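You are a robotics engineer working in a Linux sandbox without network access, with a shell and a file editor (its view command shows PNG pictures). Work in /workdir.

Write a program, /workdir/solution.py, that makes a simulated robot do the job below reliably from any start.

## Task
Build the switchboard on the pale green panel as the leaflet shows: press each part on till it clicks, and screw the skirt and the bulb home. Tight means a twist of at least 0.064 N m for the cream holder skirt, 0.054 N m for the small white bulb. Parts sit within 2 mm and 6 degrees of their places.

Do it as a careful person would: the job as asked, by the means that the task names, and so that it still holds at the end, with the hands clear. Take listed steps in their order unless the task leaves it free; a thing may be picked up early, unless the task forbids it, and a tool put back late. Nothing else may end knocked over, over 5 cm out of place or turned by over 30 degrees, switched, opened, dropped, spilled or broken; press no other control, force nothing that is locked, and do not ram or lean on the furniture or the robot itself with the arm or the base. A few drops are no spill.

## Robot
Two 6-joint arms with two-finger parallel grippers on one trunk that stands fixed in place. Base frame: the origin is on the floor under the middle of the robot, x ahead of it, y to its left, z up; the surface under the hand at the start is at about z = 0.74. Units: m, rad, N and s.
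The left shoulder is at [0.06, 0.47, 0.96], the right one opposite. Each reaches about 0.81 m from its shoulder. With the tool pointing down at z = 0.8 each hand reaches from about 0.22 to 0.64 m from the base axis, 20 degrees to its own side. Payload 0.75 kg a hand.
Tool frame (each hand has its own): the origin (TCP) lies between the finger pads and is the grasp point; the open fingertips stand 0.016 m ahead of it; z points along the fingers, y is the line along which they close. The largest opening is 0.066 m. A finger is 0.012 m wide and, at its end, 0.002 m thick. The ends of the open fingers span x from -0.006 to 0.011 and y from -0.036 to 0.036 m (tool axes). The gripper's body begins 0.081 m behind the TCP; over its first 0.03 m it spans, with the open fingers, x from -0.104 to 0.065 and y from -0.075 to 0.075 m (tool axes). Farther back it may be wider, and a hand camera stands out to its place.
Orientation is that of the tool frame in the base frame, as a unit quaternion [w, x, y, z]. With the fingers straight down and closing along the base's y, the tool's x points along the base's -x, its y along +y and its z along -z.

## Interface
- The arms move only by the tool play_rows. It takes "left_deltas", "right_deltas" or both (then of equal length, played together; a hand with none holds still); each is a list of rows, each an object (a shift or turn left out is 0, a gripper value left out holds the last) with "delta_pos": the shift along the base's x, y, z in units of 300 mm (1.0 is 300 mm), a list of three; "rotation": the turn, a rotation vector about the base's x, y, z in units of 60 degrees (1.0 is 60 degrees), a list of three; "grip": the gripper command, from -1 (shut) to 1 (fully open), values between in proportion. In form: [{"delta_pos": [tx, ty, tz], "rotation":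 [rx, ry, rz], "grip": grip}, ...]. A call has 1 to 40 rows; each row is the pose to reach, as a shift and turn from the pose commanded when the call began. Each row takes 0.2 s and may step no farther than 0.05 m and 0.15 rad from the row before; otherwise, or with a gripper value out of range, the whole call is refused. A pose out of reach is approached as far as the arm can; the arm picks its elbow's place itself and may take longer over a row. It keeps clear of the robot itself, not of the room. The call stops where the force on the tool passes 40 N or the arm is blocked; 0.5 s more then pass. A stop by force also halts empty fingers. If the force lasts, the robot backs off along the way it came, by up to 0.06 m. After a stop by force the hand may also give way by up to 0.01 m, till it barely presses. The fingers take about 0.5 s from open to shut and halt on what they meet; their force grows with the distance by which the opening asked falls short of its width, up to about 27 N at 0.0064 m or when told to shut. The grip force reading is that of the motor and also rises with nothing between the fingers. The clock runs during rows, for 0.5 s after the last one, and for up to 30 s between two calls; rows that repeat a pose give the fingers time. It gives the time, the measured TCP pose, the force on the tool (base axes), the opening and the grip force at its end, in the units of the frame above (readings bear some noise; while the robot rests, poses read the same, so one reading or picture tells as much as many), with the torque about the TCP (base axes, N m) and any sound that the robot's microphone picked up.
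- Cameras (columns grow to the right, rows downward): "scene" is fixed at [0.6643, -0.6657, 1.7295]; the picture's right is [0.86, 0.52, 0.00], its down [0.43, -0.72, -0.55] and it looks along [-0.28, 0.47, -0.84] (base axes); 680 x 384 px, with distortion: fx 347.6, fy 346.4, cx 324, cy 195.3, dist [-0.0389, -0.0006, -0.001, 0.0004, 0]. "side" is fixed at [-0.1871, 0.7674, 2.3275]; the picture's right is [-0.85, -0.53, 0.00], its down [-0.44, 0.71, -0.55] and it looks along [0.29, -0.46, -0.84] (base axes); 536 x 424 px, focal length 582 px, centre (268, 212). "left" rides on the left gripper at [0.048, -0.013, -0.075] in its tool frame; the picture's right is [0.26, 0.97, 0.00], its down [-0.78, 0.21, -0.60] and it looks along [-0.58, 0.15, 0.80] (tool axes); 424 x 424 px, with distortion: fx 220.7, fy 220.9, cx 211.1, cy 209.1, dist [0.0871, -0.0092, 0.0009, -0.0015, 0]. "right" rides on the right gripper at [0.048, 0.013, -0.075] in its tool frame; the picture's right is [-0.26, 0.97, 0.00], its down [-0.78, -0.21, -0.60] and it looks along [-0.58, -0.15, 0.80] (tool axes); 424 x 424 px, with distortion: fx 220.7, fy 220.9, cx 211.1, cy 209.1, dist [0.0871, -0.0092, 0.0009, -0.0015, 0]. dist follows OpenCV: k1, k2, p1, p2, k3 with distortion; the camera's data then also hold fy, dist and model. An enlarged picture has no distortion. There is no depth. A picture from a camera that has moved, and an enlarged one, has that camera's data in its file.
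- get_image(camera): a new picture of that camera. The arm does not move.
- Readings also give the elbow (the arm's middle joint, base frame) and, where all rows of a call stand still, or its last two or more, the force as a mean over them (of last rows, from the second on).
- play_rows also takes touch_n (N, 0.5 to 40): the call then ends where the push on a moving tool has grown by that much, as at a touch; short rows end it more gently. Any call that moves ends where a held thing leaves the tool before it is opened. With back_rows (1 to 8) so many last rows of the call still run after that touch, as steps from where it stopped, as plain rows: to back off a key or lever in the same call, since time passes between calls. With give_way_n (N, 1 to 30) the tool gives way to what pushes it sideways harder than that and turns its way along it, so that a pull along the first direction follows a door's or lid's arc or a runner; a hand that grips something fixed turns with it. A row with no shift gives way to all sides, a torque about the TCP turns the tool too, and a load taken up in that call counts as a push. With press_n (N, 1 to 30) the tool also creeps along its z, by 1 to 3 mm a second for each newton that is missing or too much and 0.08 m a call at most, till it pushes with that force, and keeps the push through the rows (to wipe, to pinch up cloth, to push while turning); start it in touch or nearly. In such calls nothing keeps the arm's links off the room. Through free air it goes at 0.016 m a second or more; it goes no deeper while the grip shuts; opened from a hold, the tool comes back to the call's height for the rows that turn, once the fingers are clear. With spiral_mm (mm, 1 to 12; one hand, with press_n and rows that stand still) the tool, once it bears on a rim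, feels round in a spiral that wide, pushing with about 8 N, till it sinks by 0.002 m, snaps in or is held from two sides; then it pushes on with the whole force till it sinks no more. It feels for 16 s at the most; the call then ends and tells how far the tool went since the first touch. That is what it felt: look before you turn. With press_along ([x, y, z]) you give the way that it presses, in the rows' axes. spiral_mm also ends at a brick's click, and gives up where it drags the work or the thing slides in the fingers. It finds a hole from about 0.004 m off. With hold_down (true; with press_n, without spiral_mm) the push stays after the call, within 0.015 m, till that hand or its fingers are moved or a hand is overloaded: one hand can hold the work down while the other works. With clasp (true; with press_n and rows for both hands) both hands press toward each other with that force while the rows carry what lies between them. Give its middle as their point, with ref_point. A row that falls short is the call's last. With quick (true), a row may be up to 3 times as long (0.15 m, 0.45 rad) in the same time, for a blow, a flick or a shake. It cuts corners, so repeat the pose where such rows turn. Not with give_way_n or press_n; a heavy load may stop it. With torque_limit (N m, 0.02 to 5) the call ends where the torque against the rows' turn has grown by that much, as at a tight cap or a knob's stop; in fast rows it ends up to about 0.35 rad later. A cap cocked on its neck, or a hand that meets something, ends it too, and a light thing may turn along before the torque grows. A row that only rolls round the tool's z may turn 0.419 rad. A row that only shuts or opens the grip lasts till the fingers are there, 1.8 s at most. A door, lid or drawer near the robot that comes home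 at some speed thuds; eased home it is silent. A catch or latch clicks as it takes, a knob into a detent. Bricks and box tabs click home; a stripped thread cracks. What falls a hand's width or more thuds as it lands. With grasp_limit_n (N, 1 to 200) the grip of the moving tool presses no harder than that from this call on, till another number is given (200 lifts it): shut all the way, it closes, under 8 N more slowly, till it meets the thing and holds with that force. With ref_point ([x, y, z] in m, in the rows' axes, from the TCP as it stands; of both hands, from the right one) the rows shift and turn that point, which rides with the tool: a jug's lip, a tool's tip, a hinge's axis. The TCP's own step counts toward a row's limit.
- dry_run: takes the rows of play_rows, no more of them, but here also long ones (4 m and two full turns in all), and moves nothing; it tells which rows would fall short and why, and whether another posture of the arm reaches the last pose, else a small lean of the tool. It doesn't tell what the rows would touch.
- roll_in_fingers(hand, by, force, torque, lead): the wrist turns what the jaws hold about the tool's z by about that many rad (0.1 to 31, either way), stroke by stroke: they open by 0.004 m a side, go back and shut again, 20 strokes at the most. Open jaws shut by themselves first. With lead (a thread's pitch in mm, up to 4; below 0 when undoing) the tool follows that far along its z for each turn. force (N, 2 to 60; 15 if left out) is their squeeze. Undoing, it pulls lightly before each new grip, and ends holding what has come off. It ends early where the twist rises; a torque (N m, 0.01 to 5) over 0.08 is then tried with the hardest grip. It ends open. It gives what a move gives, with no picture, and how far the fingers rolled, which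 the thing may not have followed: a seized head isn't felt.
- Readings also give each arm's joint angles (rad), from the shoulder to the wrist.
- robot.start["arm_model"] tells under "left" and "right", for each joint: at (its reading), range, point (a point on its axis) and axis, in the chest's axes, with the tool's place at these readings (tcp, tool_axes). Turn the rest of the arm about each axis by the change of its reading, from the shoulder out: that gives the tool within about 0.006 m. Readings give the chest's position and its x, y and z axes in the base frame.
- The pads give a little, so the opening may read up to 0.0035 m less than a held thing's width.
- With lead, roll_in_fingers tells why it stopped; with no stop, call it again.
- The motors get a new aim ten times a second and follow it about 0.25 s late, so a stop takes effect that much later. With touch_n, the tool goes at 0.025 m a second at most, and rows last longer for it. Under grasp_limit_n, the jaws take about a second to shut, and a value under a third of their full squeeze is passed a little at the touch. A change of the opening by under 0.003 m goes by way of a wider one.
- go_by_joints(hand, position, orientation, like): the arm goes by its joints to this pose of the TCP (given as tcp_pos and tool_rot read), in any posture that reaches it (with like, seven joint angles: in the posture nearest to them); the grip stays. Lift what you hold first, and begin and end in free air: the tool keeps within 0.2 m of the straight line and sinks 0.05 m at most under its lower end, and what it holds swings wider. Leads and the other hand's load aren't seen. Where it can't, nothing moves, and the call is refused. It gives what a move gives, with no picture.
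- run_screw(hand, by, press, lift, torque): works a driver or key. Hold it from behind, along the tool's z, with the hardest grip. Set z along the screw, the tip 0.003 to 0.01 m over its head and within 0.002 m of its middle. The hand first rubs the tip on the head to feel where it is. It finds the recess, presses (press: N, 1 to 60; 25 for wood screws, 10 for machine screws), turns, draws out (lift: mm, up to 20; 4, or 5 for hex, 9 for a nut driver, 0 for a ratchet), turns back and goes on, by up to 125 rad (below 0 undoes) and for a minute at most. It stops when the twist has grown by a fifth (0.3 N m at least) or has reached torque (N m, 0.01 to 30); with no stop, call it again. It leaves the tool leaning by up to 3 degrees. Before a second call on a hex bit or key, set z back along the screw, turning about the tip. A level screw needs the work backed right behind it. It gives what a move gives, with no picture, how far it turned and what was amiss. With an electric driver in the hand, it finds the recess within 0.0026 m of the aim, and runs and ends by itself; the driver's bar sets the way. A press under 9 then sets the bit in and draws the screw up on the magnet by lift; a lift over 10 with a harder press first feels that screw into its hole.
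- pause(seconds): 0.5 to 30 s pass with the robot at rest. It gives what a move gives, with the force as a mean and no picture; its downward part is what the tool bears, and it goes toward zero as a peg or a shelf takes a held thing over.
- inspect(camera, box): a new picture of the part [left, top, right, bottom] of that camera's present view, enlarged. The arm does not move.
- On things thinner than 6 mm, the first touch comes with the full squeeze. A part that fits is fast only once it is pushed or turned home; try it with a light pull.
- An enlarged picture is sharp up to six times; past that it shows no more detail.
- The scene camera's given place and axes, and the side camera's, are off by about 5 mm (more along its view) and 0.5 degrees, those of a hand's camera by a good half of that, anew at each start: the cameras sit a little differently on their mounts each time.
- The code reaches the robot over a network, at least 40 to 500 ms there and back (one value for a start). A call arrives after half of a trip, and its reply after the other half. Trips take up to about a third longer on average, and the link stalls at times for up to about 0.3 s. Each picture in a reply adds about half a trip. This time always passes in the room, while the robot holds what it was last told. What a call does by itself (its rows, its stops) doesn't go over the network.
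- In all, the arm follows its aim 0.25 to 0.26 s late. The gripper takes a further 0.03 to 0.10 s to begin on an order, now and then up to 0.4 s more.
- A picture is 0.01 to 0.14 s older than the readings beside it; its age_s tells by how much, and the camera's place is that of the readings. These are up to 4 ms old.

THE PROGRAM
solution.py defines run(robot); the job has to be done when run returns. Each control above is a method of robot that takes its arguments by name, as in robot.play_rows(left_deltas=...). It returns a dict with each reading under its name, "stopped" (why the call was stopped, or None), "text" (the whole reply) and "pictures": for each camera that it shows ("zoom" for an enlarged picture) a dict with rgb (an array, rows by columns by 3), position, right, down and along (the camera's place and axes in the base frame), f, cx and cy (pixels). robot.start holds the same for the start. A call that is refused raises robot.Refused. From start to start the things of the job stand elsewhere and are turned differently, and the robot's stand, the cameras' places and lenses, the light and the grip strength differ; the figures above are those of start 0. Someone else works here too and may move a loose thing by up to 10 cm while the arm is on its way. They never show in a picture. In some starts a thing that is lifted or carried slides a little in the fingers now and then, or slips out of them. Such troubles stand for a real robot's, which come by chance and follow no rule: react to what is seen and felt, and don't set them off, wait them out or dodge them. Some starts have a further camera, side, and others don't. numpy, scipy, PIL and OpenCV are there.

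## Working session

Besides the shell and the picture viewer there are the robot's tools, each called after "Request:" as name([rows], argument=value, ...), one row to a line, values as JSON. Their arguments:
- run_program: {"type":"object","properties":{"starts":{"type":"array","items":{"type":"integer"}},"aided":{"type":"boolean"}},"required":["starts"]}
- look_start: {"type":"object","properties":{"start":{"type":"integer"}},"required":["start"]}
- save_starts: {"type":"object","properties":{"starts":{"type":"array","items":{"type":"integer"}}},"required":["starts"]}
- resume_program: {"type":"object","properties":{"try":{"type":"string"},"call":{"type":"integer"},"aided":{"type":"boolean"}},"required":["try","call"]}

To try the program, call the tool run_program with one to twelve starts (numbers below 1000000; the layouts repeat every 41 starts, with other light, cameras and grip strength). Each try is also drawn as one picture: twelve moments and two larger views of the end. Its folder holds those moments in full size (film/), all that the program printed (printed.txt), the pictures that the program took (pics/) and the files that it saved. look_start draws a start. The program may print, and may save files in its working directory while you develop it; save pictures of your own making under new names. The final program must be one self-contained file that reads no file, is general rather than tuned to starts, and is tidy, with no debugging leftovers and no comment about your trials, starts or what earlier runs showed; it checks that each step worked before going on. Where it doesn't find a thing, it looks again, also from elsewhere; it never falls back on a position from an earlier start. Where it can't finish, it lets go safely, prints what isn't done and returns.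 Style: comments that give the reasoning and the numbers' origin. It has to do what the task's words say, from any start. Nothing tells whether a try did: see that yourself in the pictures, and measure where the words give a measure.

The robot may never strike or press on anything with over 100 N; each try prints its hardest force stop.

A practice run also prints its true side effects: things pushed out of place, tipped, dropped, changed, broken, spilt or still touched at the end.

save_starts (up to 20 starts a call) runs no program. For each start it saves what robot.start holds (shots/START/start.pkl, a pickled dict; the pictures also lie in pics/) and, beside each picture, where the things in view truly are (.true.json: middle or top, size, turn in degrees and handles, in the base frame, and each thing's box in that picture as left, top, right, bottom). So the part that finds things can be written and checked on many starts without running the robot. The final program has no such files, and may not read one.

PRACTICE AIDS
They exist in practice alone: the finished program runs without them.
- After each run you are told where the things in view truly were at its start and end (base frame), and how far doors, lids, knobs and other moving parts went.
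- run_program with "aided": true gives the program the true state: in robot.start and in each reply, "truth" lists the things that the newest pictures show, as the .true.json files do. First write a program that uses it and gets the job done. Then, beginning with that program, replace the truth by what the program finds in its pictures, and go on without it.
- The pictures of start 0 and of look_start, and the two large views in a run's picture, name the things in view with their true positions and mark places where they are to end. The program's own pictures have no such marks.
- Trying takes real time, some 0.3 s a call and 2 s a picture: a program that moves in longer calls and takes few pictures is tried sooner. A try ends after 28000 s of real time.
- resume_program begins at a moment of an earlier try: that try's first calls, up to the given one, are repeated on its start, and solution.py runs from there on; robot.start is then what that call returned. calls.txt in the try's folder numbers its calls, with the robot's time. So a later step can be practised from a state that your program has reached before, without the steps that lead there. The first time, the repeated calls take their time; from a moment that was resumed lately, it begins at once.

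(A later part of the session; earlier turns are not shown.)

```bash
cd /workdir && cat src/a_geometry.py src/b_arm.py
```

```text
import collections
import contextlib
import copy
import itertools

import cv2
import numpy as np
from scipy.optimize import least_squares
from scipy.spatial.transform import Rotation

MM = 0.001
DEG = np.pi / 180
UP = np.array([0.0, 0.0, 1.0])


# ---------------------------------------------------------------------------------------------
# Poses and pictures
# ---------------------------------------------------------------------------------------------

def spin(axis, angle):
    """Turn about the x (0), y (1) or z (2) axis; `angle` may be an array."""
    angle = np.asarray(angle, float)
    i, j = (axis + 1) % 3, (axis + 2) % 3
    m = np.zeros(angle.shape + (3, 3))
    m[..., axis, axis] = 1
    m[..., i, i] = m[..., j, j] = np.cos(angle)
    m[..., j, i] = np.sin(angle)
    m[..., i, j] = -m[..., j, i]
    return m


def turn(vector):
    return Rotation.from_rotvec(vector).as_matrix()


def turn_vector(matrix):
    return Rotation.from_matrix(matrix).as_rotvec()


def frame(rotation=np.eye(3), position=(0, 0, 0)):
    """4 x 4 pose; both arguments may carry leading array axes."""
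    rotation, position = np.asarray(rotation, float), np.asarray(position, float)
    t = np.zeros(np.broadcast_shapes(rotation.shape[:-2], position.shape[:-1]) + (4, 4))
    t[..., :3, :3], t[..., :3, 3], t[..., 3, 3] = rotation, position, 1
    return t


def inverse(t):
    back = np.swapaxes(t[..., :3, :3], -1, -2)
    return frame(back, -(back @ t[..., :3, 3:])[..., 0])


def carry(t, points):
    """Points (n x 3) taken through one pose or through a stack of poses."""
    return np.asarray(points, float) @ np.swapaxes(t[..., :3, :3], -1, -2) + t[..., None, :3, 3]


def carry_faces(t, faces):
    return carry(t, faces.reshape(-1, 3)).reshape(-1, 4, 3)


def shifted(t, offset):
    return frame(t[..., :3, :3], t[..., :3, 3] + offset)


def unit(v):
    v = np.asarray(v, float)
    return v / np.maximum(np.linalg.norm(v, axis=-1, keepdims=True), 1e-12)


def angle_between(a, b):
    return np.arccos(np.clip(np.sum(unit(a) * unit(b), -1), -1, 1))


def gap(a, b):
    """Distance and angle from one pose to another."""
    return (np.linalg.norm(a[:3, 3] - b[:3, 3]),
            np.linalg.norm(turn_vector(a[:3, :3] @ b[:3, :3].T)))


def blend(a, b, share):
    rotation = turn(share * turn_vector(b[:3, :3] @ a[:3, :3].T)) @ a[:3, :3]
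    return frame(rotation, a[:3, 3] + share * (b[:3, 3] - a[:3, 3]))


def camera_pose(picture):
    u, _, vt = np.linalg.svd(np.array([picture[k] for k in ("right", "down", "along")]).T)
    return frame(u @ vt, picture["position"])


class View:
    """An enlarged picture (these have no distortion) with the pose of its camera."""

    def __init__(self, picture, pose):
        self.rgb = np.asarray(picture["rgb"])
        self.f = float(picture["f"])
        self.centre = np.array([picture["cx"], picture["cy"]], float)
        self.size = np.array(self.rgb.shape[1::-1])
        self.pose = pose

    @property
    def eye(self):
        return self.pose[:3, 3]

    def project(self, points):
        """Pixels and depths of points in the base frame."""
        c = (points - self.eye) @ self.pose[:3, :3]
        depth = np.maximum(c[..., 2], 1e-4)
        return c[..., :2] * (self.f / depth)[..., None] + self.centre, depth

    def contains(self, pixels, margin=0):
        return ((pixels >= margin) & (pixels <= self.size - 1 - margin)).all(-1)

    def rays(self, pixels):
        flat = (np.asarray(pixels, float) - self.centre) / self.f
        return np.concatenate([flat, np.ones_like(flat[..., :1])], -1) @ self.pose[:3, :3].T

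    def on_level(self, pixels, z):
        """Where the pixels' rays meet the level plane at height z."""
        rays = self.rays(pixels)
        return self.eye + rays * ((z - self.eye[2]) / np.minimum(rays[..., 2], -1e-6))[..., None]
# ---------------------------------------------------------------------------------------------
# The arms
# ---------------------------------------------------------------------------------------------

# Link lengths from robot.start["arm_model"]. The left arm is the right one with joints 1, 4 and
# 6 counted the other way round, so one set of formulas serves both.
UPPER_ARM, ELBOW_BEND = np.hypot(0.06, 0.3), np.arctan2(0.06, 0.3)
FOREARM, HAND = 0.3, 0.1998
# The joints' ranges, less room for calibration offsets and lag. The elbow and the wrist pitch
# also keep off their straight positions, where friction alone reads as 40 N.
JOINT_LOW = np.array([-2.9, -1.7, 0.74, -2.9, 0.25, -2.9])
JOINT_HIGH = np.array([2.9, 1.21, 2.9, 2.9, 2.1, 2.9])
# Friction and the arm's weight leave each joint off its aim: by the first row after it has moved
# forward, by the second after it has moved back. Small steps to and fro show these figures,
# which only start the running estimate in Arm.
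LAG = np.array([[-0.14, 0.37, 0.2, -0.11, -0.08, -0.08], [0.14, 2.8, 0.7, 0.11, 0.2, 0.08]]) * DEG
# The arm trembles as it moves, so in steps smaller than these a joint lags less than that.
TREMBLE = np.array([0.05, 0.02, 0.15, 0.15, 0.18, 0.12]) * DEG
# The servos' stiffness in N m a radian, from the force readings against the joints' deflection.
# At the panel this makes the hand press with about 0.6 N for each millimetre that it aims lower.
STIFFNESS = np.array([100, 200, 240, 45, 45, 10])
SINKING = np.array([0, 1, 0, 0, 0, 0])
DOWNWARD = np.diag([-1.0, 1.0, -1.0])
FULL_OPENING = 0.066


def forward(q, shoulder):
    """Tool pose(s) at joint angles q."""
    q = np.moveaxis(np.asarray(q, float), -1, 0)
    upper, fore = q[1] + ELBOW_BEND, q[1] + q[2]
    out = UPPER_ARM * np.sin(upper) + FOREARM * np.sin(fore)
    wrist = np.stack([out * np.cos(q[0]), out * np.sin(q[0]),
                      UPPER_ARM * np.cos(upper) + FOREARM * np.cos(fore)], -1)
    rotation = spin(2, q[0]) @ spin(1, fore) @ spin(2, q[3]) @ spin(1, q[4]) @ spin(2, q[5])
    return frame(rotation, shoulder + wrist + HAND * rotation[..., 2])


def backward(tool, shoulder):
    """Joint angles (elbow up, wrist pitched down) for tool pose(s); too far gives a straight arm."""
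    x, y, z = np.moveaxis(tool[..., :3, 3] - HAND * tool[..., :3, 2] - shoulder, -1, 0)
    cosine = (x * x + y * y + z * z - UPPER_ARM ** 2 - FOREARM ** 2) / (2 * UPPER_ARM * FOREARM)
    elbow = np.arccos(np.clip(cosine, -1, 1))
    upper = (np.arctan2(np.hypot(x, y), z)
             - np.arctan2(FOREARM * np.sin(elbow), UPPER_ARM + FOREARM * np.cos(elbow)))
    waist = np.arctan2(y, x)
    m = np.swapaxes(spin(2, waist) @ spin(1, upper + elbow), -1, -2) @ tool[..., :3, :3]
    return np.stack([waist, upper - ELBOW_BEND, elbow + ELBOW_BEND,
                     np.arctan2(m[..., 1, 2], m[..., 0, 2]),
                     np.arccos(np.clip(m[..., 2, 2], -1, 1)),
                     np.arctan2(m[..., 2, 1], -m[..., 2, 0])], -1)


def grip_for(opening):
    return float(np.clip(2 * opening / FULL_OPENING - 1, -1, 1))


class Trouble(Exception):
    """A step has gone wrong in a way that another try may put right."""


class Missing(Trouble):
    """A part is not in the seat that it was put in."""

    def __init__(self, thing):
        super().__init__(f"the {thing.name} is not in its seat as it should be")
        self.thing = thing


class Stuck(Trouble):
    """No hand can get at a loose part."""

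    def __init__(self, thing):
        super().__init__(f"no grasp takes the {thing.name}")
        self.thing = thing


class Arm:
    """One arm, addressed in true joint angles: the readings plus the calibrated offsets."""

    def __init__(self, robot, name):
        self.robot, self.name = robot, name
        self.side = 1 if name == "left" else -1
        start = robot.start
        self.shoulder = np.array(start["arm_model"][name]["point"][1]) + start["chest position"]
        self.lens, self.snaps, self.pops = start["pictures"][name], 0, 0
        self.note(start)
        self.given_mount = inverse(self.read_pose) @ camera_pose(self.lens)
        self.mount = self.given_mount
        self.offsets = np.zeros(6)
        self.base = np.eye(4)
        self.aim, self.aim_known = self.read.copy(), False
        self.grip = 1.0
        self.lag = LAG.copy()

    def note(self, reply):
        """Take over the readings of a reply."""
        def value(key):
            return np.array(reply[f"{self.name}_{key}"], float)

        rotation = Rotation.from_quat(np.roll(value("tool_rot"), -1)).as_matrix()
        self.read_pose = frame(rotation, value("tcp_pos"))
        self.read = backward(self.read_pose, self.shoulder)
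        self.force, self.torque = value("ft_force"), value("wrist_torque")
        self.width, self.squeeze = float(value("width")), float(value("finger_force"))
        self.reply = reply
        self.listen(reply)

    def listen(self, reply):
        """A catch snaps as it takes, and pops as it lets go."""
        heard = " ".join(line for line in reply["text"].splitlines() if line.startswith("heard"))
        self.snaps += heard.count("snap")
        self.pops += heard.count("pop")

    # ----- kinematics

    @property
    def q(self):
        return self.read + self.offsets

    @property
    def pose(self):
        return self.pose_at(self.q)

    def pose_at(self, q):
        return self.base @ forward(q, self.shoulder)

    def joints_for(self, tool):
        return backward(inverse(self.base) @ tool, self.shoulder)

    def room(self, q):
        """How far (rad) joint angles are from the nearest limit; below 0 they are out of range."""
        read = q - self.offsets
        return np.minimum(read - JOINT_LOW, JOINT_HIGH - read).min(-1)

    def jacobian(self, q):
        here, moved = self.pose_at(q), self.pose_at(q + 1e-6 * np.eye(6))
        return np.hstack([moved[:, :3, 3] - here[:3, 3],
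                          turn_vector(moved[:, :3, :3] @ here[:3, :3].T)]).T / 1e-6

    # ----- moving

    def play(self, aims, grips=None, **options):
        """Send the joint aims as rows, splitting steps that are too long for one row."""
        grips = [self.grip] * len(aims) if grips is None else grips
        steps, last = [], self.aim
        for aim, grip in zip(aims, grips):
            distance, angle = gap(forward(last, self.shoulder), forward(aim, self.shoulder))
            count = int(max(distance / 0.046, angle / 0.138)) + 1
            steps += [(last + (aim - last) * (k + 1) / count, grip) for k in range(count)]
            last = aim
        for first in range(0, len(steps), 40):
            origin, rows = forward(self.aim, self.shoulder), []
            for aim, grip in steps[first:first + 40]:
                tool = forward(aim, self.shoulder)
                rotation = turn_vector(tool[:3, :3] @ origin[:3, :3].T)
                rows.append({"delta_pos": ((tool[:3, 3] - origin[:3, 3]) / 0.3).tolist(),
                             "rotation": (rotation / (60 * DEG)).tolist(), "grip": float(grip)})
            self.note(self.robot.play_rows(**{f"{self.name}_deltas": rows}, **options))
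            self.aim, self.grip = aim, grip
            trace(self)  #DEV
            if self.reply["stopped"] or "out of reach" in self.reply["text"]:
                # The robot has dropped the rest of the rows; it now aims about where it is.
                self.aim, self.aim_known = self.read - self.lag.mean(0), False
                return self.reply["stopped"] or "out of reach"
        return None

    def lag_after(self, ways):
        """The lag of joints that have moved forward (1), back (-1) or not at all (0)."""
        return (self.lag[0] * (1 + ways) + self.lag[1] * (1 - ways)) / 2

    def aims_for(self, path, ways=0):
        """Aims that lead each joint by its lag, and the way each joint moves last."""
        aims, last = [], self.q
        for q in path:
            ways, last = np.clip(ways + (q - last) / TREMBLE, -1, 1), q
            aims.append(q - self.offsets - self.lag_after(ways))
        return aims, ways

    def follow(self, path, rest=1, opening=None, free=True):
        """Go along true joint angles, then stand still for `rest` rows.

        A move through free air also tells how the joints lag in this posture.
        """
        aims, ways = self.aims_for(path)
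        aims += [aims[-1]] * rest
        stopped = self.play(aims, None if opening is None else [grip_for(opening)] * len(aims))
        if stopped:
            raise Trouble(stopped)
        if free and rest and self.aim_known:
            # About half of each surprise is mere tremble. The shoulder's band is so wide that
            # a move shows only the edge it has run along.
            shares = np.full((2, 6), 0.35)
            shares[:, 1] = 0.5 * (ways[1] == np.array([1, -1]))
            self.lag += shares * np.clip(self.read - self.aim - self.lag_after(ways), -0.8 * DEG, 0.8 * DEG)

    def joint_line(self, start, goal):
        """Joint angles from start to goal, a row apart."""
        fine = start + np.linspace(0, 1, 9)[:, None] * (goal - start)
        tools = self.pose_at(fine)
        distance, angle = np.max([gap(a, b) for a, b in zip(tools, tools[1:])], 0) * 8
        count = int(max(distance / 0.038, angle / 0.115, np.abs(goal - start).max() / 0.2)) + 1
        return [start + (goal - start) * (k + 1) / count for k in range(count)]

    def straight_line(self, start, goal, step=0.02):
        """Joint angles along a straight way of the tool."""
        distance, angle = gap(start, goal)
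        count = int(max(distance / step, angle / 0.1)) + 1
        return list(self.joints_for(np.array([blend(start, goal, (k + 1) / count)
                                              for k in range(count)])))

    def move(self, goal, step=0.02, free=True):
        self.follow(self.straight_line(self.pose, goal, step), free=free)

    def open_to(self, opening, **options):
        """Move the fingers alone; 0 shuts them on what is between them."""
        self.play([self.aim] * 2, [grip_for(opening)] * 2, **options)

    def grip_gently(self, force):
        """Under 8 N the fingers close slowly, so they meet a seated part without jolting it."""
        self.open_to(0, grasp_limit_n=6)
        self.open_to(0, grasp_limit_n=force)

    def give(self, q):
        """The servos are springs: this much more aim pushes straight down with one newton."""
        return self.jacobian(q)[:3].T @ -UP / STIFFNESS

    def relax(self, push=0):
        """Aim about where the arm is, so that it won't spring when it lets go.

        A push of a few newtons, which friction holds, keeps it from tugging at a catch.
        """
        aim = self.read - self.lag.mean(0) + push * self.give(self.q)
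        # Near 40 N the robot may have backed off unasked, and rows would count from there.
        if np.linalg.norm(self.force) > 37:
            self.jump(aim)
        else:
            self.play([aim])

    def raised(self, q, height):
        """Joint angles with the tool higher. The shoulder alone does it, which always works."""
        out = np.linalg.norm((self.pose_at(q)[:3, 3] - self.shoulder)[:2])
        return q - np.eye(6)[1] * height / max(out, 0.25)

    def astray(self, goal, point=np.zeros(3)):
        """Where a point of the tool is, counted from where it is at the goal."""
        return carry(self.pose - goal, point[None])[0]

    def steer(self, goal, point=np.zeros(3), free=True):
        """A step of a few millimetres, in which the point's place on the level matters most."""
        pose, jacobian = self.pose, self.jacobian(self.q)
        jacobian[:3] += np.cross(jacobian[3:].T, pose[:3, :3] @ point).T
        error = np.r_[-self.astray(goal, point), turn_vector(goal[:3, :3] @ pose[:3, :3].T)]
        allowed = np.array([0.15 * MM, 0.15 * MM, 0.5 * MM, 0.5 * DEG, 0.5 * DEG, 0.3 * DEG])
        # The elbow is the least exact joint, so it is spared. The shoulder overshoots when it
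        # turns back, so it is held still unless the tool is much too low.
        for shoulder in (1.5, 1e-4):
            effort = np.diag(1 / (np.array([1.5, shoulder, 0.5, 1.5, 1.5, 1.5]) * DEG))
            step = np.linalg.lstsq(np.vstack([jacobian / allowed[:, None], effort]),
                                   np.r_[error / allowed, np.zeros(6)], rcond=None)[0]
            if not -0.3 * DEG < step[1] < 0.03 * DEG:
                break
        self.follow([self.q + step], free=free)

    def settle(self, goal, point=np.zeros(3), within=0.7 * MM, tries=4):
        """Work off what friction left of the way, to `within` on the level and 1.5 mm in height."""
        for _ in range(tries):
            left = self.astray(goal, point)
            if np.linalg.norm(left[:2]) < within and -3 * MM < left[2] < 1.5 * MM and gap(self.pose, goal)[1] < 1.2 * DEG:
                break
            self.steer(goal, point)
        return np.linalg.norm(self.astray(goal, point))

    def jump(self, aim):
        """Go by the robot's own joint move, after which the aim is known exactly."""
        tool = forward(aim, self.shoulder)
        like = np.insert(aim * [-self.side, 1, 1, -self.side, 1, -self.side], 2, 0)
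        orientation = np.roll(Rotation.from_matrix(tool[:3, :3]).as_quat(), 1)
        self.note(self.robot.go_by_joints(hand=self.name, position=tool[:3, 3].tolist(),
                                          orientation=orientation.tolist(), like=like.tolist()))
        self.aim, self.aim_known = aim, True

    # ----- looking

    def look(self, points=None, margin=1.15):
        """An enlarged picture round the given points (the whole view without them)."""
        size = self.lens["rgb"].shape[0]
        middle, half = np.full(2, size / 2), size / 2
        if points is not None:
            c = carry(inverse(self.pose @ self.mount), points)
            flat = np.clip(c[:, :2] / np.maximum(c[:, 2:], 1e-3), -1.2, 1.2)
            r2 = (flat ** 2).sum(1, keepdims=True)
            k1, k2 = self.lens["dist"][:2]
            pixels = (flat * (1 + k1 * r2 + k2 * r2 ** 2) * self.lens["f"]
                      + [self.lens["cx"], self.lens["cy"]]).clip(0, size)
            # Enlarging more than six times adds no detail.
            half = np.clip(np.ptp(pixels, axis=0).max() / 2 * margin, size / 12, size / 2)
            middle = np.clip((pixels.min(0) + pixels.max(0)) / 2, half, size - half)
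        box = np.clip(np.round(np.r_[middle - half, middle + half]), 0, size).astype(int)
        reply = self.robot.inspect(camera=self.name, box=box.tolist())
        picture = reply["pictures"]["zoom"]
        self.listen(reply)
        read = backward(camera_pose(picture) @ inverse(self.given_mount), self.shoulder)
        view = View(picture, self.pose_at(read + self.offsets) @ self.mount)
        view.read, view.tool, view.width = read, self.pose_at(read + self.offsets), self.width
        view.screens, view.doubt = carry_faces(view.tool, finger_faces(self.width)), 1.0 * MM
        return view
```

```bash
cd /workdir && cat src/i_sight.py src/j_hands.py
```

```text
# ---------------------------------------------------------------------------------------------
# Seeing from close by
# ---------------------------------------------------------------------------------------------

class Hold:
    """A thing in a hand. `grasp` is the tool's pose in the thing's frame."""

    def __init__(self, arm, thing, grasp, width):
        self.arm, self.thing, self.grasp, self.width = arm, thing, grasp, width
        self.share, self.failures = 0.0, 0

    @property
    def pose(self):
        return self.arm.pose @ inverse(self.grasp)

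    @property
    def spots(self):
        """Points on the thing, in the tool frame."""
        return carry(inverse(self.grasp), self.thing.kind.shape.spots)

    @property
    def foot(self):
        """The middle of the thing's bottom, in the tool frame."""
        return inverse(self.grasp)[:3, 3]

    def height(self, seat):
        return (self.pose - seat)[2, 3]

    @property
    def filled(self):
        """Whether the fingers are shut on anything; the thinnest part is 12 mm thick."""
        return self.arm.grip == -1 and self.arm.width > 5 * MM

    @property
    def firm(self):
        """Whether they hold it as planned. The pads give, so the opening reads up to 3.5 mm less."""
        return self.filled and self.width - 5 * MM < self.arm.width < self.width + 2.5 * MM


def rim(kind, at):
    """A seat's rim, which leaves its part 0.2 mm of play, and the dot in its middle."""
    half = kind.blocks[0, :1 if kind.shape.rounded else 2] / MM
    return [sweep(["green", (*half + 2.4, 0), (*half + 2.4, 4.2), (*half + 2.2, 4.2), (*half + 0.2, 2),
                   (*half + 0.2, 0)], at), plate("black", *at, 0, 4)]


def best_fit(shape, starts, view, doubt, screens, blurs):
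    """The best of the fits from several starting poses, of which the first is the expected one."""
    view.doubt, fits = 0.05 * MM, []
    for start in starts:
        pose, share = fit(shape, start, [view], doubt, [screens], blurs, starts[0])
        fits.append((shifted(pose, view.shift), share))
    return max(fits, key=lambda entry: entry[1])


def around(pose, reach):
    """The pose, and four more that are shifted from it along the diagonals."""
    return shifted(pose, np.r_[[[0, 0, 0]], square(0, reach, reach)])


class Sight(Eyes):
    """Measures parts and seats with the camera of the hand that works on them."""

    def see_lying(self, arm, thing, pose):
        """The pose of a thing under the hand, as this hand's camera has it from here."""
        shape = thing.kind.shape
        view = arm.look(carry(pose, shape.corners), 1.2 + 15 * MM / shape.radius)
        seen, share = best_fit(shape, around(pose, 3 * MM), view, lying_doubt(4, 1.5, 1.5, 4),
                               np.vstack([view.screens, self.room.screens()]), (2.5, 2, 1.5, 1, 0.7, 0.5, 0.35))
        show('lying', view, [(shape, seen)], 'share %.2f' % share, (seen - pose)[:3, 3] * 1e3)  #DEV
        if share < 0.3:
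            raise Trouble(f"the {thing.name} is not where it was")
        return seen

    def see_held(self, hold, view=None):
        """Bring the grasp up to date from the hand's camera."""
        shape = hold.thing.kind.shape
        view = view or hold.arm.look(carry(hold.pose, shape.corners), 1.2 + 8 * MM / shape.radius)

        def search(moves, slide, swivel):
            # Between the fingers a part slides along their faces and swivels about their line.
            axes = np.kron(np.eye(2), view.tool[:3, :3])
            spread = np.r_[np.array([slide, 1, slide]) * MM, np.array([2, swivel, 2]) * DEG]
            moves = np.array(list(moves), float)
            starts = (view.tool @ frame(spin(1, moves[:, 3] * DEG), PINCH + moves[:, :3] * MM)
                      @ frame(position=-PINCH) @ inverse(hold.grasp))
            return best_fit(shape, starts, view, axes @ np.diag(spread ** 2) @ axes.T, view.screens,
                            (2, 1.5, 1, 0.7, 0.5, 0.35, 0.25))

        seen, share = search([(0, 0, 0, 0), (0, 2, 0, 0), (0, -2, 0, 0), (3, 0, 0, 0), (-3, 0, 0, 0),
                              (0, 0, 3, 0), (0, 0, -3, 0)], 2.5, 6)
        if share < max(0.45, 0.8 * hold.share):
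            far = search(itertools.product((0, -4, 4, -8, 8), (0,), (0, -4, 4, 8), (0, -14, 14, -28, 28)), 7, 20)
            log('    wide %.2f -> %.2f' % (share, far[1]))  #DEV
            if far[1] > share + 0.08:
                seen, share = far
        show('held', view, [(shape, seen)], 'share %.2f w %.1f' % (share, hold.arm.width * 1e3), change(inverse(hold.grasp), inverse(view.tool) @ seen, shape))  #DEV
        if share < 0.3:
            raise Trouble(f"the {hold.thing.name} is not in the fingers as it should be")
        hold.grasp, hold.share = inverse(seen) @ view.tool, share

    def panel_shape(self, point, reach, without=None):
        """The rims, dots and seated parts round a point, in the panel's frame."""
        to_panel, sweeps = inverse(self.room.panel), []
        local = carry(to_panel, point[None])[0]
        for name, seat, height, *_ in STEPS:
            if height == 0 and np.linalg.norm(np.array(SEATS[seat]) * MM - local[:2]) < reach:
                sweeps += rim(self.kinds[name], SEATS[seat])
        for thing in self.room.things:
            place = (to_panel @ thing.pose)[:3, 3]
            if thing.seated and thing is not without and np.linalg.norm((place - local)[:2]) < reach:
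                sweeps += [(faces + place, *rest) for faces, *rest in thing.kind.shape.sweeps]
        return Shape(*sweeps)

    def see_panel(self, view, point, thing, pose):
        """The motion from where the panel is thought to be to where this view has it.

        The thing at the given pose hides some of it.
        """
        panel, shape = self.room.panel, self.panel_shape(point, 85 * MM, thing)
        screens = np.vstack([view.screens, carry_faces(pose, thing.kind.shape.faces)])
        seen, share = best_fit(shape, around(panel, 1.8 * MM), view, lying_doubt(3, 1.5, 0.7, 1), screens,
                               (2, 1.4, 1, 0.7, 0.5, 0.35))
        motion = seen @ inverse(panel)
        show('panel', view, [(shape, seen)], 'share %.2f' % share, (carry(motion, point[None])[0] - point) * 1e3, turn_vector(motion[:3, :3]) / DEG, screens=screens)  #DEV
        if share < 0.3:
            raise Trouble("the seat is not to be made out")
        return motion

    def see_both(self, hold, seat):
        """The grasp and the seat from one picture, so that the arm's own errors drop out."""
        shape, point = hold.thing.kind.shape, seat[:3, 3]
        rims = square(point, *[shape.radius + 15 * MM] * 2)
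        view = hold.arm.look(np.vstack([carry(hold.pose, shape.corners), rims]), 1.1)
        self.see_held(hold, view)
        return self.see_panel(view, point, hold.thing, view.tool @ inverse(hold.grasp)) @ seat

    def see_seated(self, arm, thing, seat):
        """The seat as this hand has it from here, and the thing's pose counted from that."""
        shape, point = thing.kind.shape, seat[:3, 3]
        rims = square(np.r_[point[:2], PANEL_Z], *[shape.radius + 15 * MM] * 2)
        view = arm.look(np.vstack([carry(thing.pose, shape.corners), rims]), 1.1)
        motion = self.see_panel(view, point, thing, thing.pose)
        starts = shifted(motion @ thing.pose, np.array([0, -3, 3, 6])[:, None] * MM * UP)
        screens = np.vstack([view.screens, carry_faces(motion, self.room.screens(thing))])
        seen, share = best_fit(shape, starts, view, lying_doubt(0.7, 4, 3, 2), screens, (2, 1.4, 1, 0.7, 0.5, 0.35))
        show('seated', view, [(shape, seen)], 'share %.2f' % share, (inverse(motion @ seat) @ seen)[:3, 3] * 1e3, turn_vector((inverse(motion @ seat) @ seen)[:3, :3]) / DEG, screens=screens)  #DEV
        # What has clicked may be hidden by now, but can't be far from its place.
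        if thing.clicked and (share < 0.45 or self.room.is_covered(thing)):
            seen = motion @ thing.pose
        elif share < 0.25:
            raise Missing(thing)
        return motion @ seat, inverse(motion @ seat) @ seen

    def find_panel_again(self):
        """Measure the whole panel anew, in case the board has been pushed."""
        panel, middle = self.room.panel, carry(self.room.panel, DOTS).mean(0)
        view = self.view_of(self.nearest_arm(middle), middle, 0.14, (0.26, 0.32))
        if view:
            shape = self.panel_shape(middle, 0.3)
            starts = np.r_[around(panel, 4 * MM), around(panel, 9 * MM)[1:]]
            seen, share = best_fit(shape, starts, view, lying_doubt(10, 0.5, 0.1, 3), view.screens,
                                   (4, 3, 2, 1.4, 1, 0.7, 0.5))
            show('again', view, [(shape, seen)], 'share %.2f' % share, (seen - panel)[:3, 3] * 1e3)  #DEV
            if share > 0.35:
                self.room.move_panel(seen @ inverse(panel), middle)
# ---------------------------------------------------------------------------------------------
# Handling the parts
# ---------------------------------------------------------------------------------------------

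# The grip force that lifts any limit on it.
HARDEST = 200
# A close-fitting cap that clicks while it is gripped is jerked into line, and that levers the
# part beneath it out of its catch. So these are let go once they are on, and then pressed.
CAPS = ("knob", "lens", "cover")
# After so many failures with one grasp, a part is put down and looked at afresh.
PATIENCE = 3


class Hands(Sight):
    """Takes parts, sets them down and presses them on."""

    hold = None
    # How many catches should be holding by now.
    due = 0

    @property
    def loose_catches(self):
        return self.due - sum(arm.snaps - arm.pops for arm in self.arms)

    def hover_over(self, arm, tool, way, least, points, solids):
        """The lowest pose along a way from the tool's that leaves room to arrive from aside."""
        poses = shifted(tool, (least + np.array([0, 12, 25, 40, 55, 70]) * MM)[:, None] * way)
        room = clearance(poses, points, solids, 12 * MM) - (arm.room(arm.joints_for(poses)) < 0)
        return poses[room.argmax()]

    def come_over(self, arm, tool, opening):
        hover = self.hover_over(arm, tool, way_out(tool), 30 * MM, hand_at(opening), self.room.solids(arm))
        self.travel(arm, arm.joints_for(hover), opening)

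    def come_down(self, arm, tool):
        arm.move(shifted(tool, 18 * MM * way_out(tool)), 0.008)
        arm.move(shifted(tool, 3 * MM * way_out(tool)), 0.006)
        left = arm.settle(tool, PINCH, 1 * MM)
        log('  at', (arm.pose - tool)[:3, 3] * 1e3, arm.force)  #DEV
        if left > 4 * MM:
            raise Trouble("the fingers have met something")

    def let_go(self, arm):
        """Open the fingers as wide as the neighbours allow, and rise clear."""
        if arm.grip == -1:
            solids = self.room.solids(arm, self.hold and self.hold.thing)
            openings = np.minimum(arm.width + np.array([13, 11, 9, 7]) * MM, FULL_OPENING)
            room = [clearance(arm.pose, fingers_at(opening), solids, 2 * MM)[0] for opening in openings]
            arm.open_to(openings[np.argmax(np.round(room, 4))], grasp_limit_n=HARDEST)
        self.hold = None
        arm.move(self.hover_over(arm, arm.pose, way_out(arm.pose), 30 * MM, hand_at(arm.width),
                                 self.room.solids(arm)), 0.008)

    def take(self, thing, taking):
        arm = taking.arm
        self.come_over(arm, taking.pose @ taking.grasp, taking.opening)
        thing.pose = self.see_lying(arm, thing, taking.pose)
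        self.come_down(arm, thing.pose @ taking.grasp)
        arm.open_to(0)
        grasp = squared(inverse(thing.pose) @ arm.pose, thing.kind.shape, taking.width, arm.width)
        self.hold = hold = Hold(arm, thing, grasp, taking.width)
        log('  shut %.1f' % (arm.width * 1e3))  #DEV
        # A rough grasp may jam askew. That is good enough to move the part, but not to seat it.
        hold.failures = PATIENCE * taking.rough
        if hold.firm or taking.rough and hold.filled:
            arm.move(shifted(arm.pose, 25 * MM * UP), 0.01)
        else:
            arm.open_to(taking.opening)
        if not hold.filled:
            raise Trouble(f"the {thing.name} is not in the fingers")
        self.see_held(hold)

    def bring(self, hold, goal, height):
        """Carry the thing to at least this height over its goal."""
        arm = hold.arm
        hover = self.hover_over(arm, goal @ hold.grasp, UP, height, np.vstack([hand_at(arm.width), hold.spots]),
                                self.room.solids(arm, hold.thing))
        self.travel(arm, arm.joints_for(hover), hold=hold)
        if not hold.filled:
            raise Trouble(f"the {hold.thing.name} has left the fingers")

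    def check_grasp(self, hold, goal, planned):
        """A part that has slid on the way may need the hand where it can't be."""
        distance, angle = gap(hold.grasp, planned)
        if distance > 2.5 * MM or angle > 4 * DEG:
            cost = rate_poses(hold.arm, (goal @ hold.grasp)[None], np.array([hold.width + LEAVING_GAP]),
                              self.room.solids(hold.arm, hold.thing))
            if not np.isfinite(cost[0]):
                raise Trouble(f"the {hold.thing.name} has slid in the fingers")

    def set_down(self, hold, place):
        arm, planned = hold.arm, hold.grasp
        self.bring(hold, place, 20 * MM)
        # A part that can't be made out in the fingers is put down as it was last seen.
        if hold.failures <= PATIENCE:
            self.see_held(hold)
            self.check_grasp(hold, place, planned)
        tool = place @ hold.grasp
        arm.move(shifted(tool, 6 * MM * UP), 0.008)
        # Aiming 1.5 mm too low makes sure of the touch, at a force of about a newton.
        arm.move(shifted(tool, -1.5 * MM * UP), 0.003, free=False)
        log('  down', (arm.pose - tool)[:3, 3] * 1e3, arm.force)  #DEV
        hold.thing.pose = place
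        self.let_go(arm)

    def line_up(self, hold, seat, depth):
        """Bring the thing to 3 mm above the seat's mouth; gives the seat as it is seen there."""
        arm, planned = hold.arm, hold.grasp
        self.bring(hold, seat, depth + 18 * MM)
        seen = self.see_both(hold, seat)
        for height in (9 * MM, 6 * MM, 6 * MM):
            self.check_grasp(hold, seat, planned)
            before = seen @ hold.grasp
            arm.move(shifted(before, (depth + height) * UP), 0.006)
            state(arm, hold.grasp, seen, 'near')  #DEV
            seen = self.see_both(hold, seat)
            if gap(before, seen @ hold.grasp)[0] < 1.5 * MM:
                break
        # Half of what was seen is put down to the arm's errors, half to the board having slid.
        self.room.move_panel(seen @ inverse(seat), seat[:3, 3], 0.5)
        if hold.failures:
            # The same pictures would lead to the same miss, so a further try goes a little aside.
            seen = shifted(seen, spin(2, self.rng.uniform(0, 2 * np.pi)) @ [0.8 * MM, 0, 0])
        for height in (5.5 * MM, 3 * MM):
            if hold.height(seen) > depth + height + 1 * MM:
                arm.steer(shifted(seen @ hold.grasp, (depth + height) * UP), hold.foot)
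                state(arm, hold.grasp, seen, 'step')  #DEV
        arm.settle(shifted(seen @ hold.grasp, (depth + 3 * MM) * UP), hold.foot)
        state(arm, hold.grasp, seen, 'mouth')  #DEV
        return seen

    def slide_in(self, hold, seat, height):
        """Lower the thing to a height over its seat; tells whether it got there."""
        arm, snaps, misses = hold.arm, hold.arm.snaps, 0
        while hold.height(seat) > height and arm.snaps == snaps:
            if misses > 2:
                return hold.height(seat) < height + 1 * MM
            # A thing that hangs is pressed by a newton more each time.
            before = hold.height(seat)
            down = max(before - 3 * MM, height - 1.2 * MM) - misses * 2 * MM
            arm.steer(shifted(seat @ hold.grasp, down * UP), hold.foot, free=False)
            state(arm, hold.grasp, seat, 'in%d' % misses)  #DEV
            misses += hold.height(seat) > before - 0.7 * MM
        return True

    def press(self, arm, most):
        """Push straight down, harder and harder up to `most` newtons, till something clicks."""
        give, lag, start, snaps = arm.give(arm.q), arm.lag_after(SINKING), arm.pose, arm.snaps
        for force in range(3, most + 1, 3):
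            sunk = -arm.astray(start, PINCH)[2]
            # No catch, with the play of the joints, takes more than 16 mm; a part that tips jams.
            if self.loose_catches <= 0 or arm.snaps > snaps or sunk > 16 * MM or gap(start, arm.pose)[1] > 5 * DEG:
                break
            # The aim follows the hand down but not aside, which keeps the part upright.
            if arm.play([arm.joints_for(shifted(start, -sunk * UP)) - arm.offsets - lag + force * give]):
                break
            log('     F%d' % force, arm.astray(start, PINCH) * 1e3, turn_vector(arm.pose[:3, :3] @ start[:3, :3].T) / DEG, arm.force)  #DEV
            if np.linalg.norm(arm.force) > 37:
                break
        arm.relax(3)

    def press_on(self, hold, seat, step):
        """Slide the part into its seat and, unless it is a cap, press till it clicks."""
        arm, thing, seat = hold.arm, hold.thing, self.line_up(hold, seat, step.depth)
        snaps = arm.snaps
        try:
            is_in = self.slide_in(hold, seat, step.bearing + 1 * MM * (thing.name in CAPS))
            if thing.name not in CAPS and arm.snaps == snaps:
                # A few newtons take a part down the rim's chamfer, if that is what it hangs on.
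                self.press(arm, 18 if is_in else 9)
            state(arm, hold.grasp, seat, 'relaxed')  #DEV
            # A part that is in but has not clicked lines itself up once it is let go.
            thing.seated = is_in or hold.height(seat) < step.bearing
        finally:
            # Once it has clicked it must not be lifted again: the panel would come with it.
            thing.clicked = arm.snaps > snaps
            thing.seated |= thing.clicked
        if not thing.seated:
            raise Trouble(f"the {thing.name} does not go into its seat")

    def push_home(self, thing, most):
        """Press on the top of a part in its seat with the fingertips, all but shut."""
        leans, azimuths = np.mgrid[-52.5:53:7.5, 0:360:15].reshape(2, -1) * DEG
        rotations = spin(2, azimuths) @ spin(1, leans) @ DOWNWARD
        # The tips' end runs from x = -2 to 7 mm; under a leaning hand its lower corner bears.
        tips = ([2.5, 0, 16] - np.sign(leans)[:, None] * [4.5, 0, 0]) * MM
        touches = frame(rotations, thing.kind.blocks[:, 3].max() * UP - (rotations @ tips[..., None])[..., 0])
        choices = []
        for arm in self.arms:
            tools = thing.pose @ touches
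            costs = rate_poses(arm, tools, np.full(len(tools), 1 * MM), self.room.solids(arm, thing))
            costs += 0.7 * np.abs(arm.joints_for(tools) - arm.q).sum(1) + 3 * (arm is not self.active)
            choices.append((costs.min(), arm, costs.argmin()))
        cost, arm, k = min(choices, key=lambda choice: choice[0])
        if not np.isfinite(cost):
            return self.press_again(thing, most)
        # Shut fingers would hide a small part from the camera.
        self.come_over(arm, thing.pose @ touches[k], 35 * MM)
        seat, astray = self.see_seated(arm, thing, thing.pose)
        tool, snaps = shifted(seat @ touches[k], max(astray[2, 3], 0) * UP), arm.snaps
        arm.open_to(1 * MM)
        arm.move(shifted(tool, 9 * MM * UP), 0.008)
        arm.settle(shifted(tool, 4 * MM * UP), tips[k])
        arm.steer(shifted(tool, -0.5 * MM * UP), tips[k], free=False)
        log('    tips', arm.astray(tool, tips[k]) * 1e3, arm.force)  #DEV
        if arm.snaps == snaps:
            self.press(arm, most)
        thing.clicked |= arm.snaps > snaps
        if thing.name in CAPS:
            # Tips that part to both sides leave without dragging at the cap.
            arm.open_to(2 * thing.kind.blocks[0, 0] + 9 * MM)
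        self.let_go(arm)

    def press_again(self, thing, most):
        """Take hold of a part in its seat, gently so as not to jolt it, and press it home.

        A part that has never clicked and won't now stays in the fingers, to be lifted out.
        """
        grasps, choices = Grasps(thing.kind), []
        # The fingertips keep 5 mm above the rim, or they would come to bear on that instead.
        tips = carry(thing.pose @ grasps.poses, FINGER)[..., 2].min(1) - self.room.panel[2, 3]
        grasps.poses = shifted(grasps.poses, np.maximum(9.5 * MM - tips, 0)[:, None] * UP)
        openings = grasps.widths + LEAVING_GAP + 2 * MM
        for arm in self.arms:
            costs, turns = rate_places(arm, thing.kind, thing.pose[None], grasps.poses, openings,
                                       self.room.solids(arm, thing))
            k = (costs[0] + grasps.costs).argmin()
            choices.append((costs[0, k] + grasps.costs[k] + (arm is not self.active), arm, k,
                            thing.kind.turns[turns[0, k]] @ grasps.poses[k]))
        cost, arm, k, grasp = min(choices, key=lambda choice: choice[0])
        if not np.isfinite(cost):
            log('  no grasp on', thing.name)  #DEV
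            return
        self.come_over(arm, thing.pose @ grasp, openings[k])
        seat, astray = self.see_seated(arm, thing, thing.pose)
        self.come_down(arm, shifted(seat @ grasp, max(astray[2, 3], 0) * UP))
        snaps = arm.snaps
        arm.grip_gently(HARDEST)
        self.hold = Hold(arm, thing, grasp, grasps.widths[k])
        if not self.hold.firm:
            raise Missing(thing)
        self.press(arm, most)
        thing.clicked |= arm.snaps > snaps
        if not thing.clicked:
            thing.seated, self.hold.failures = False, PATIENCE
            raise Trouble(f"the {thing.name} does not click")
        self.let_go(arm)
```

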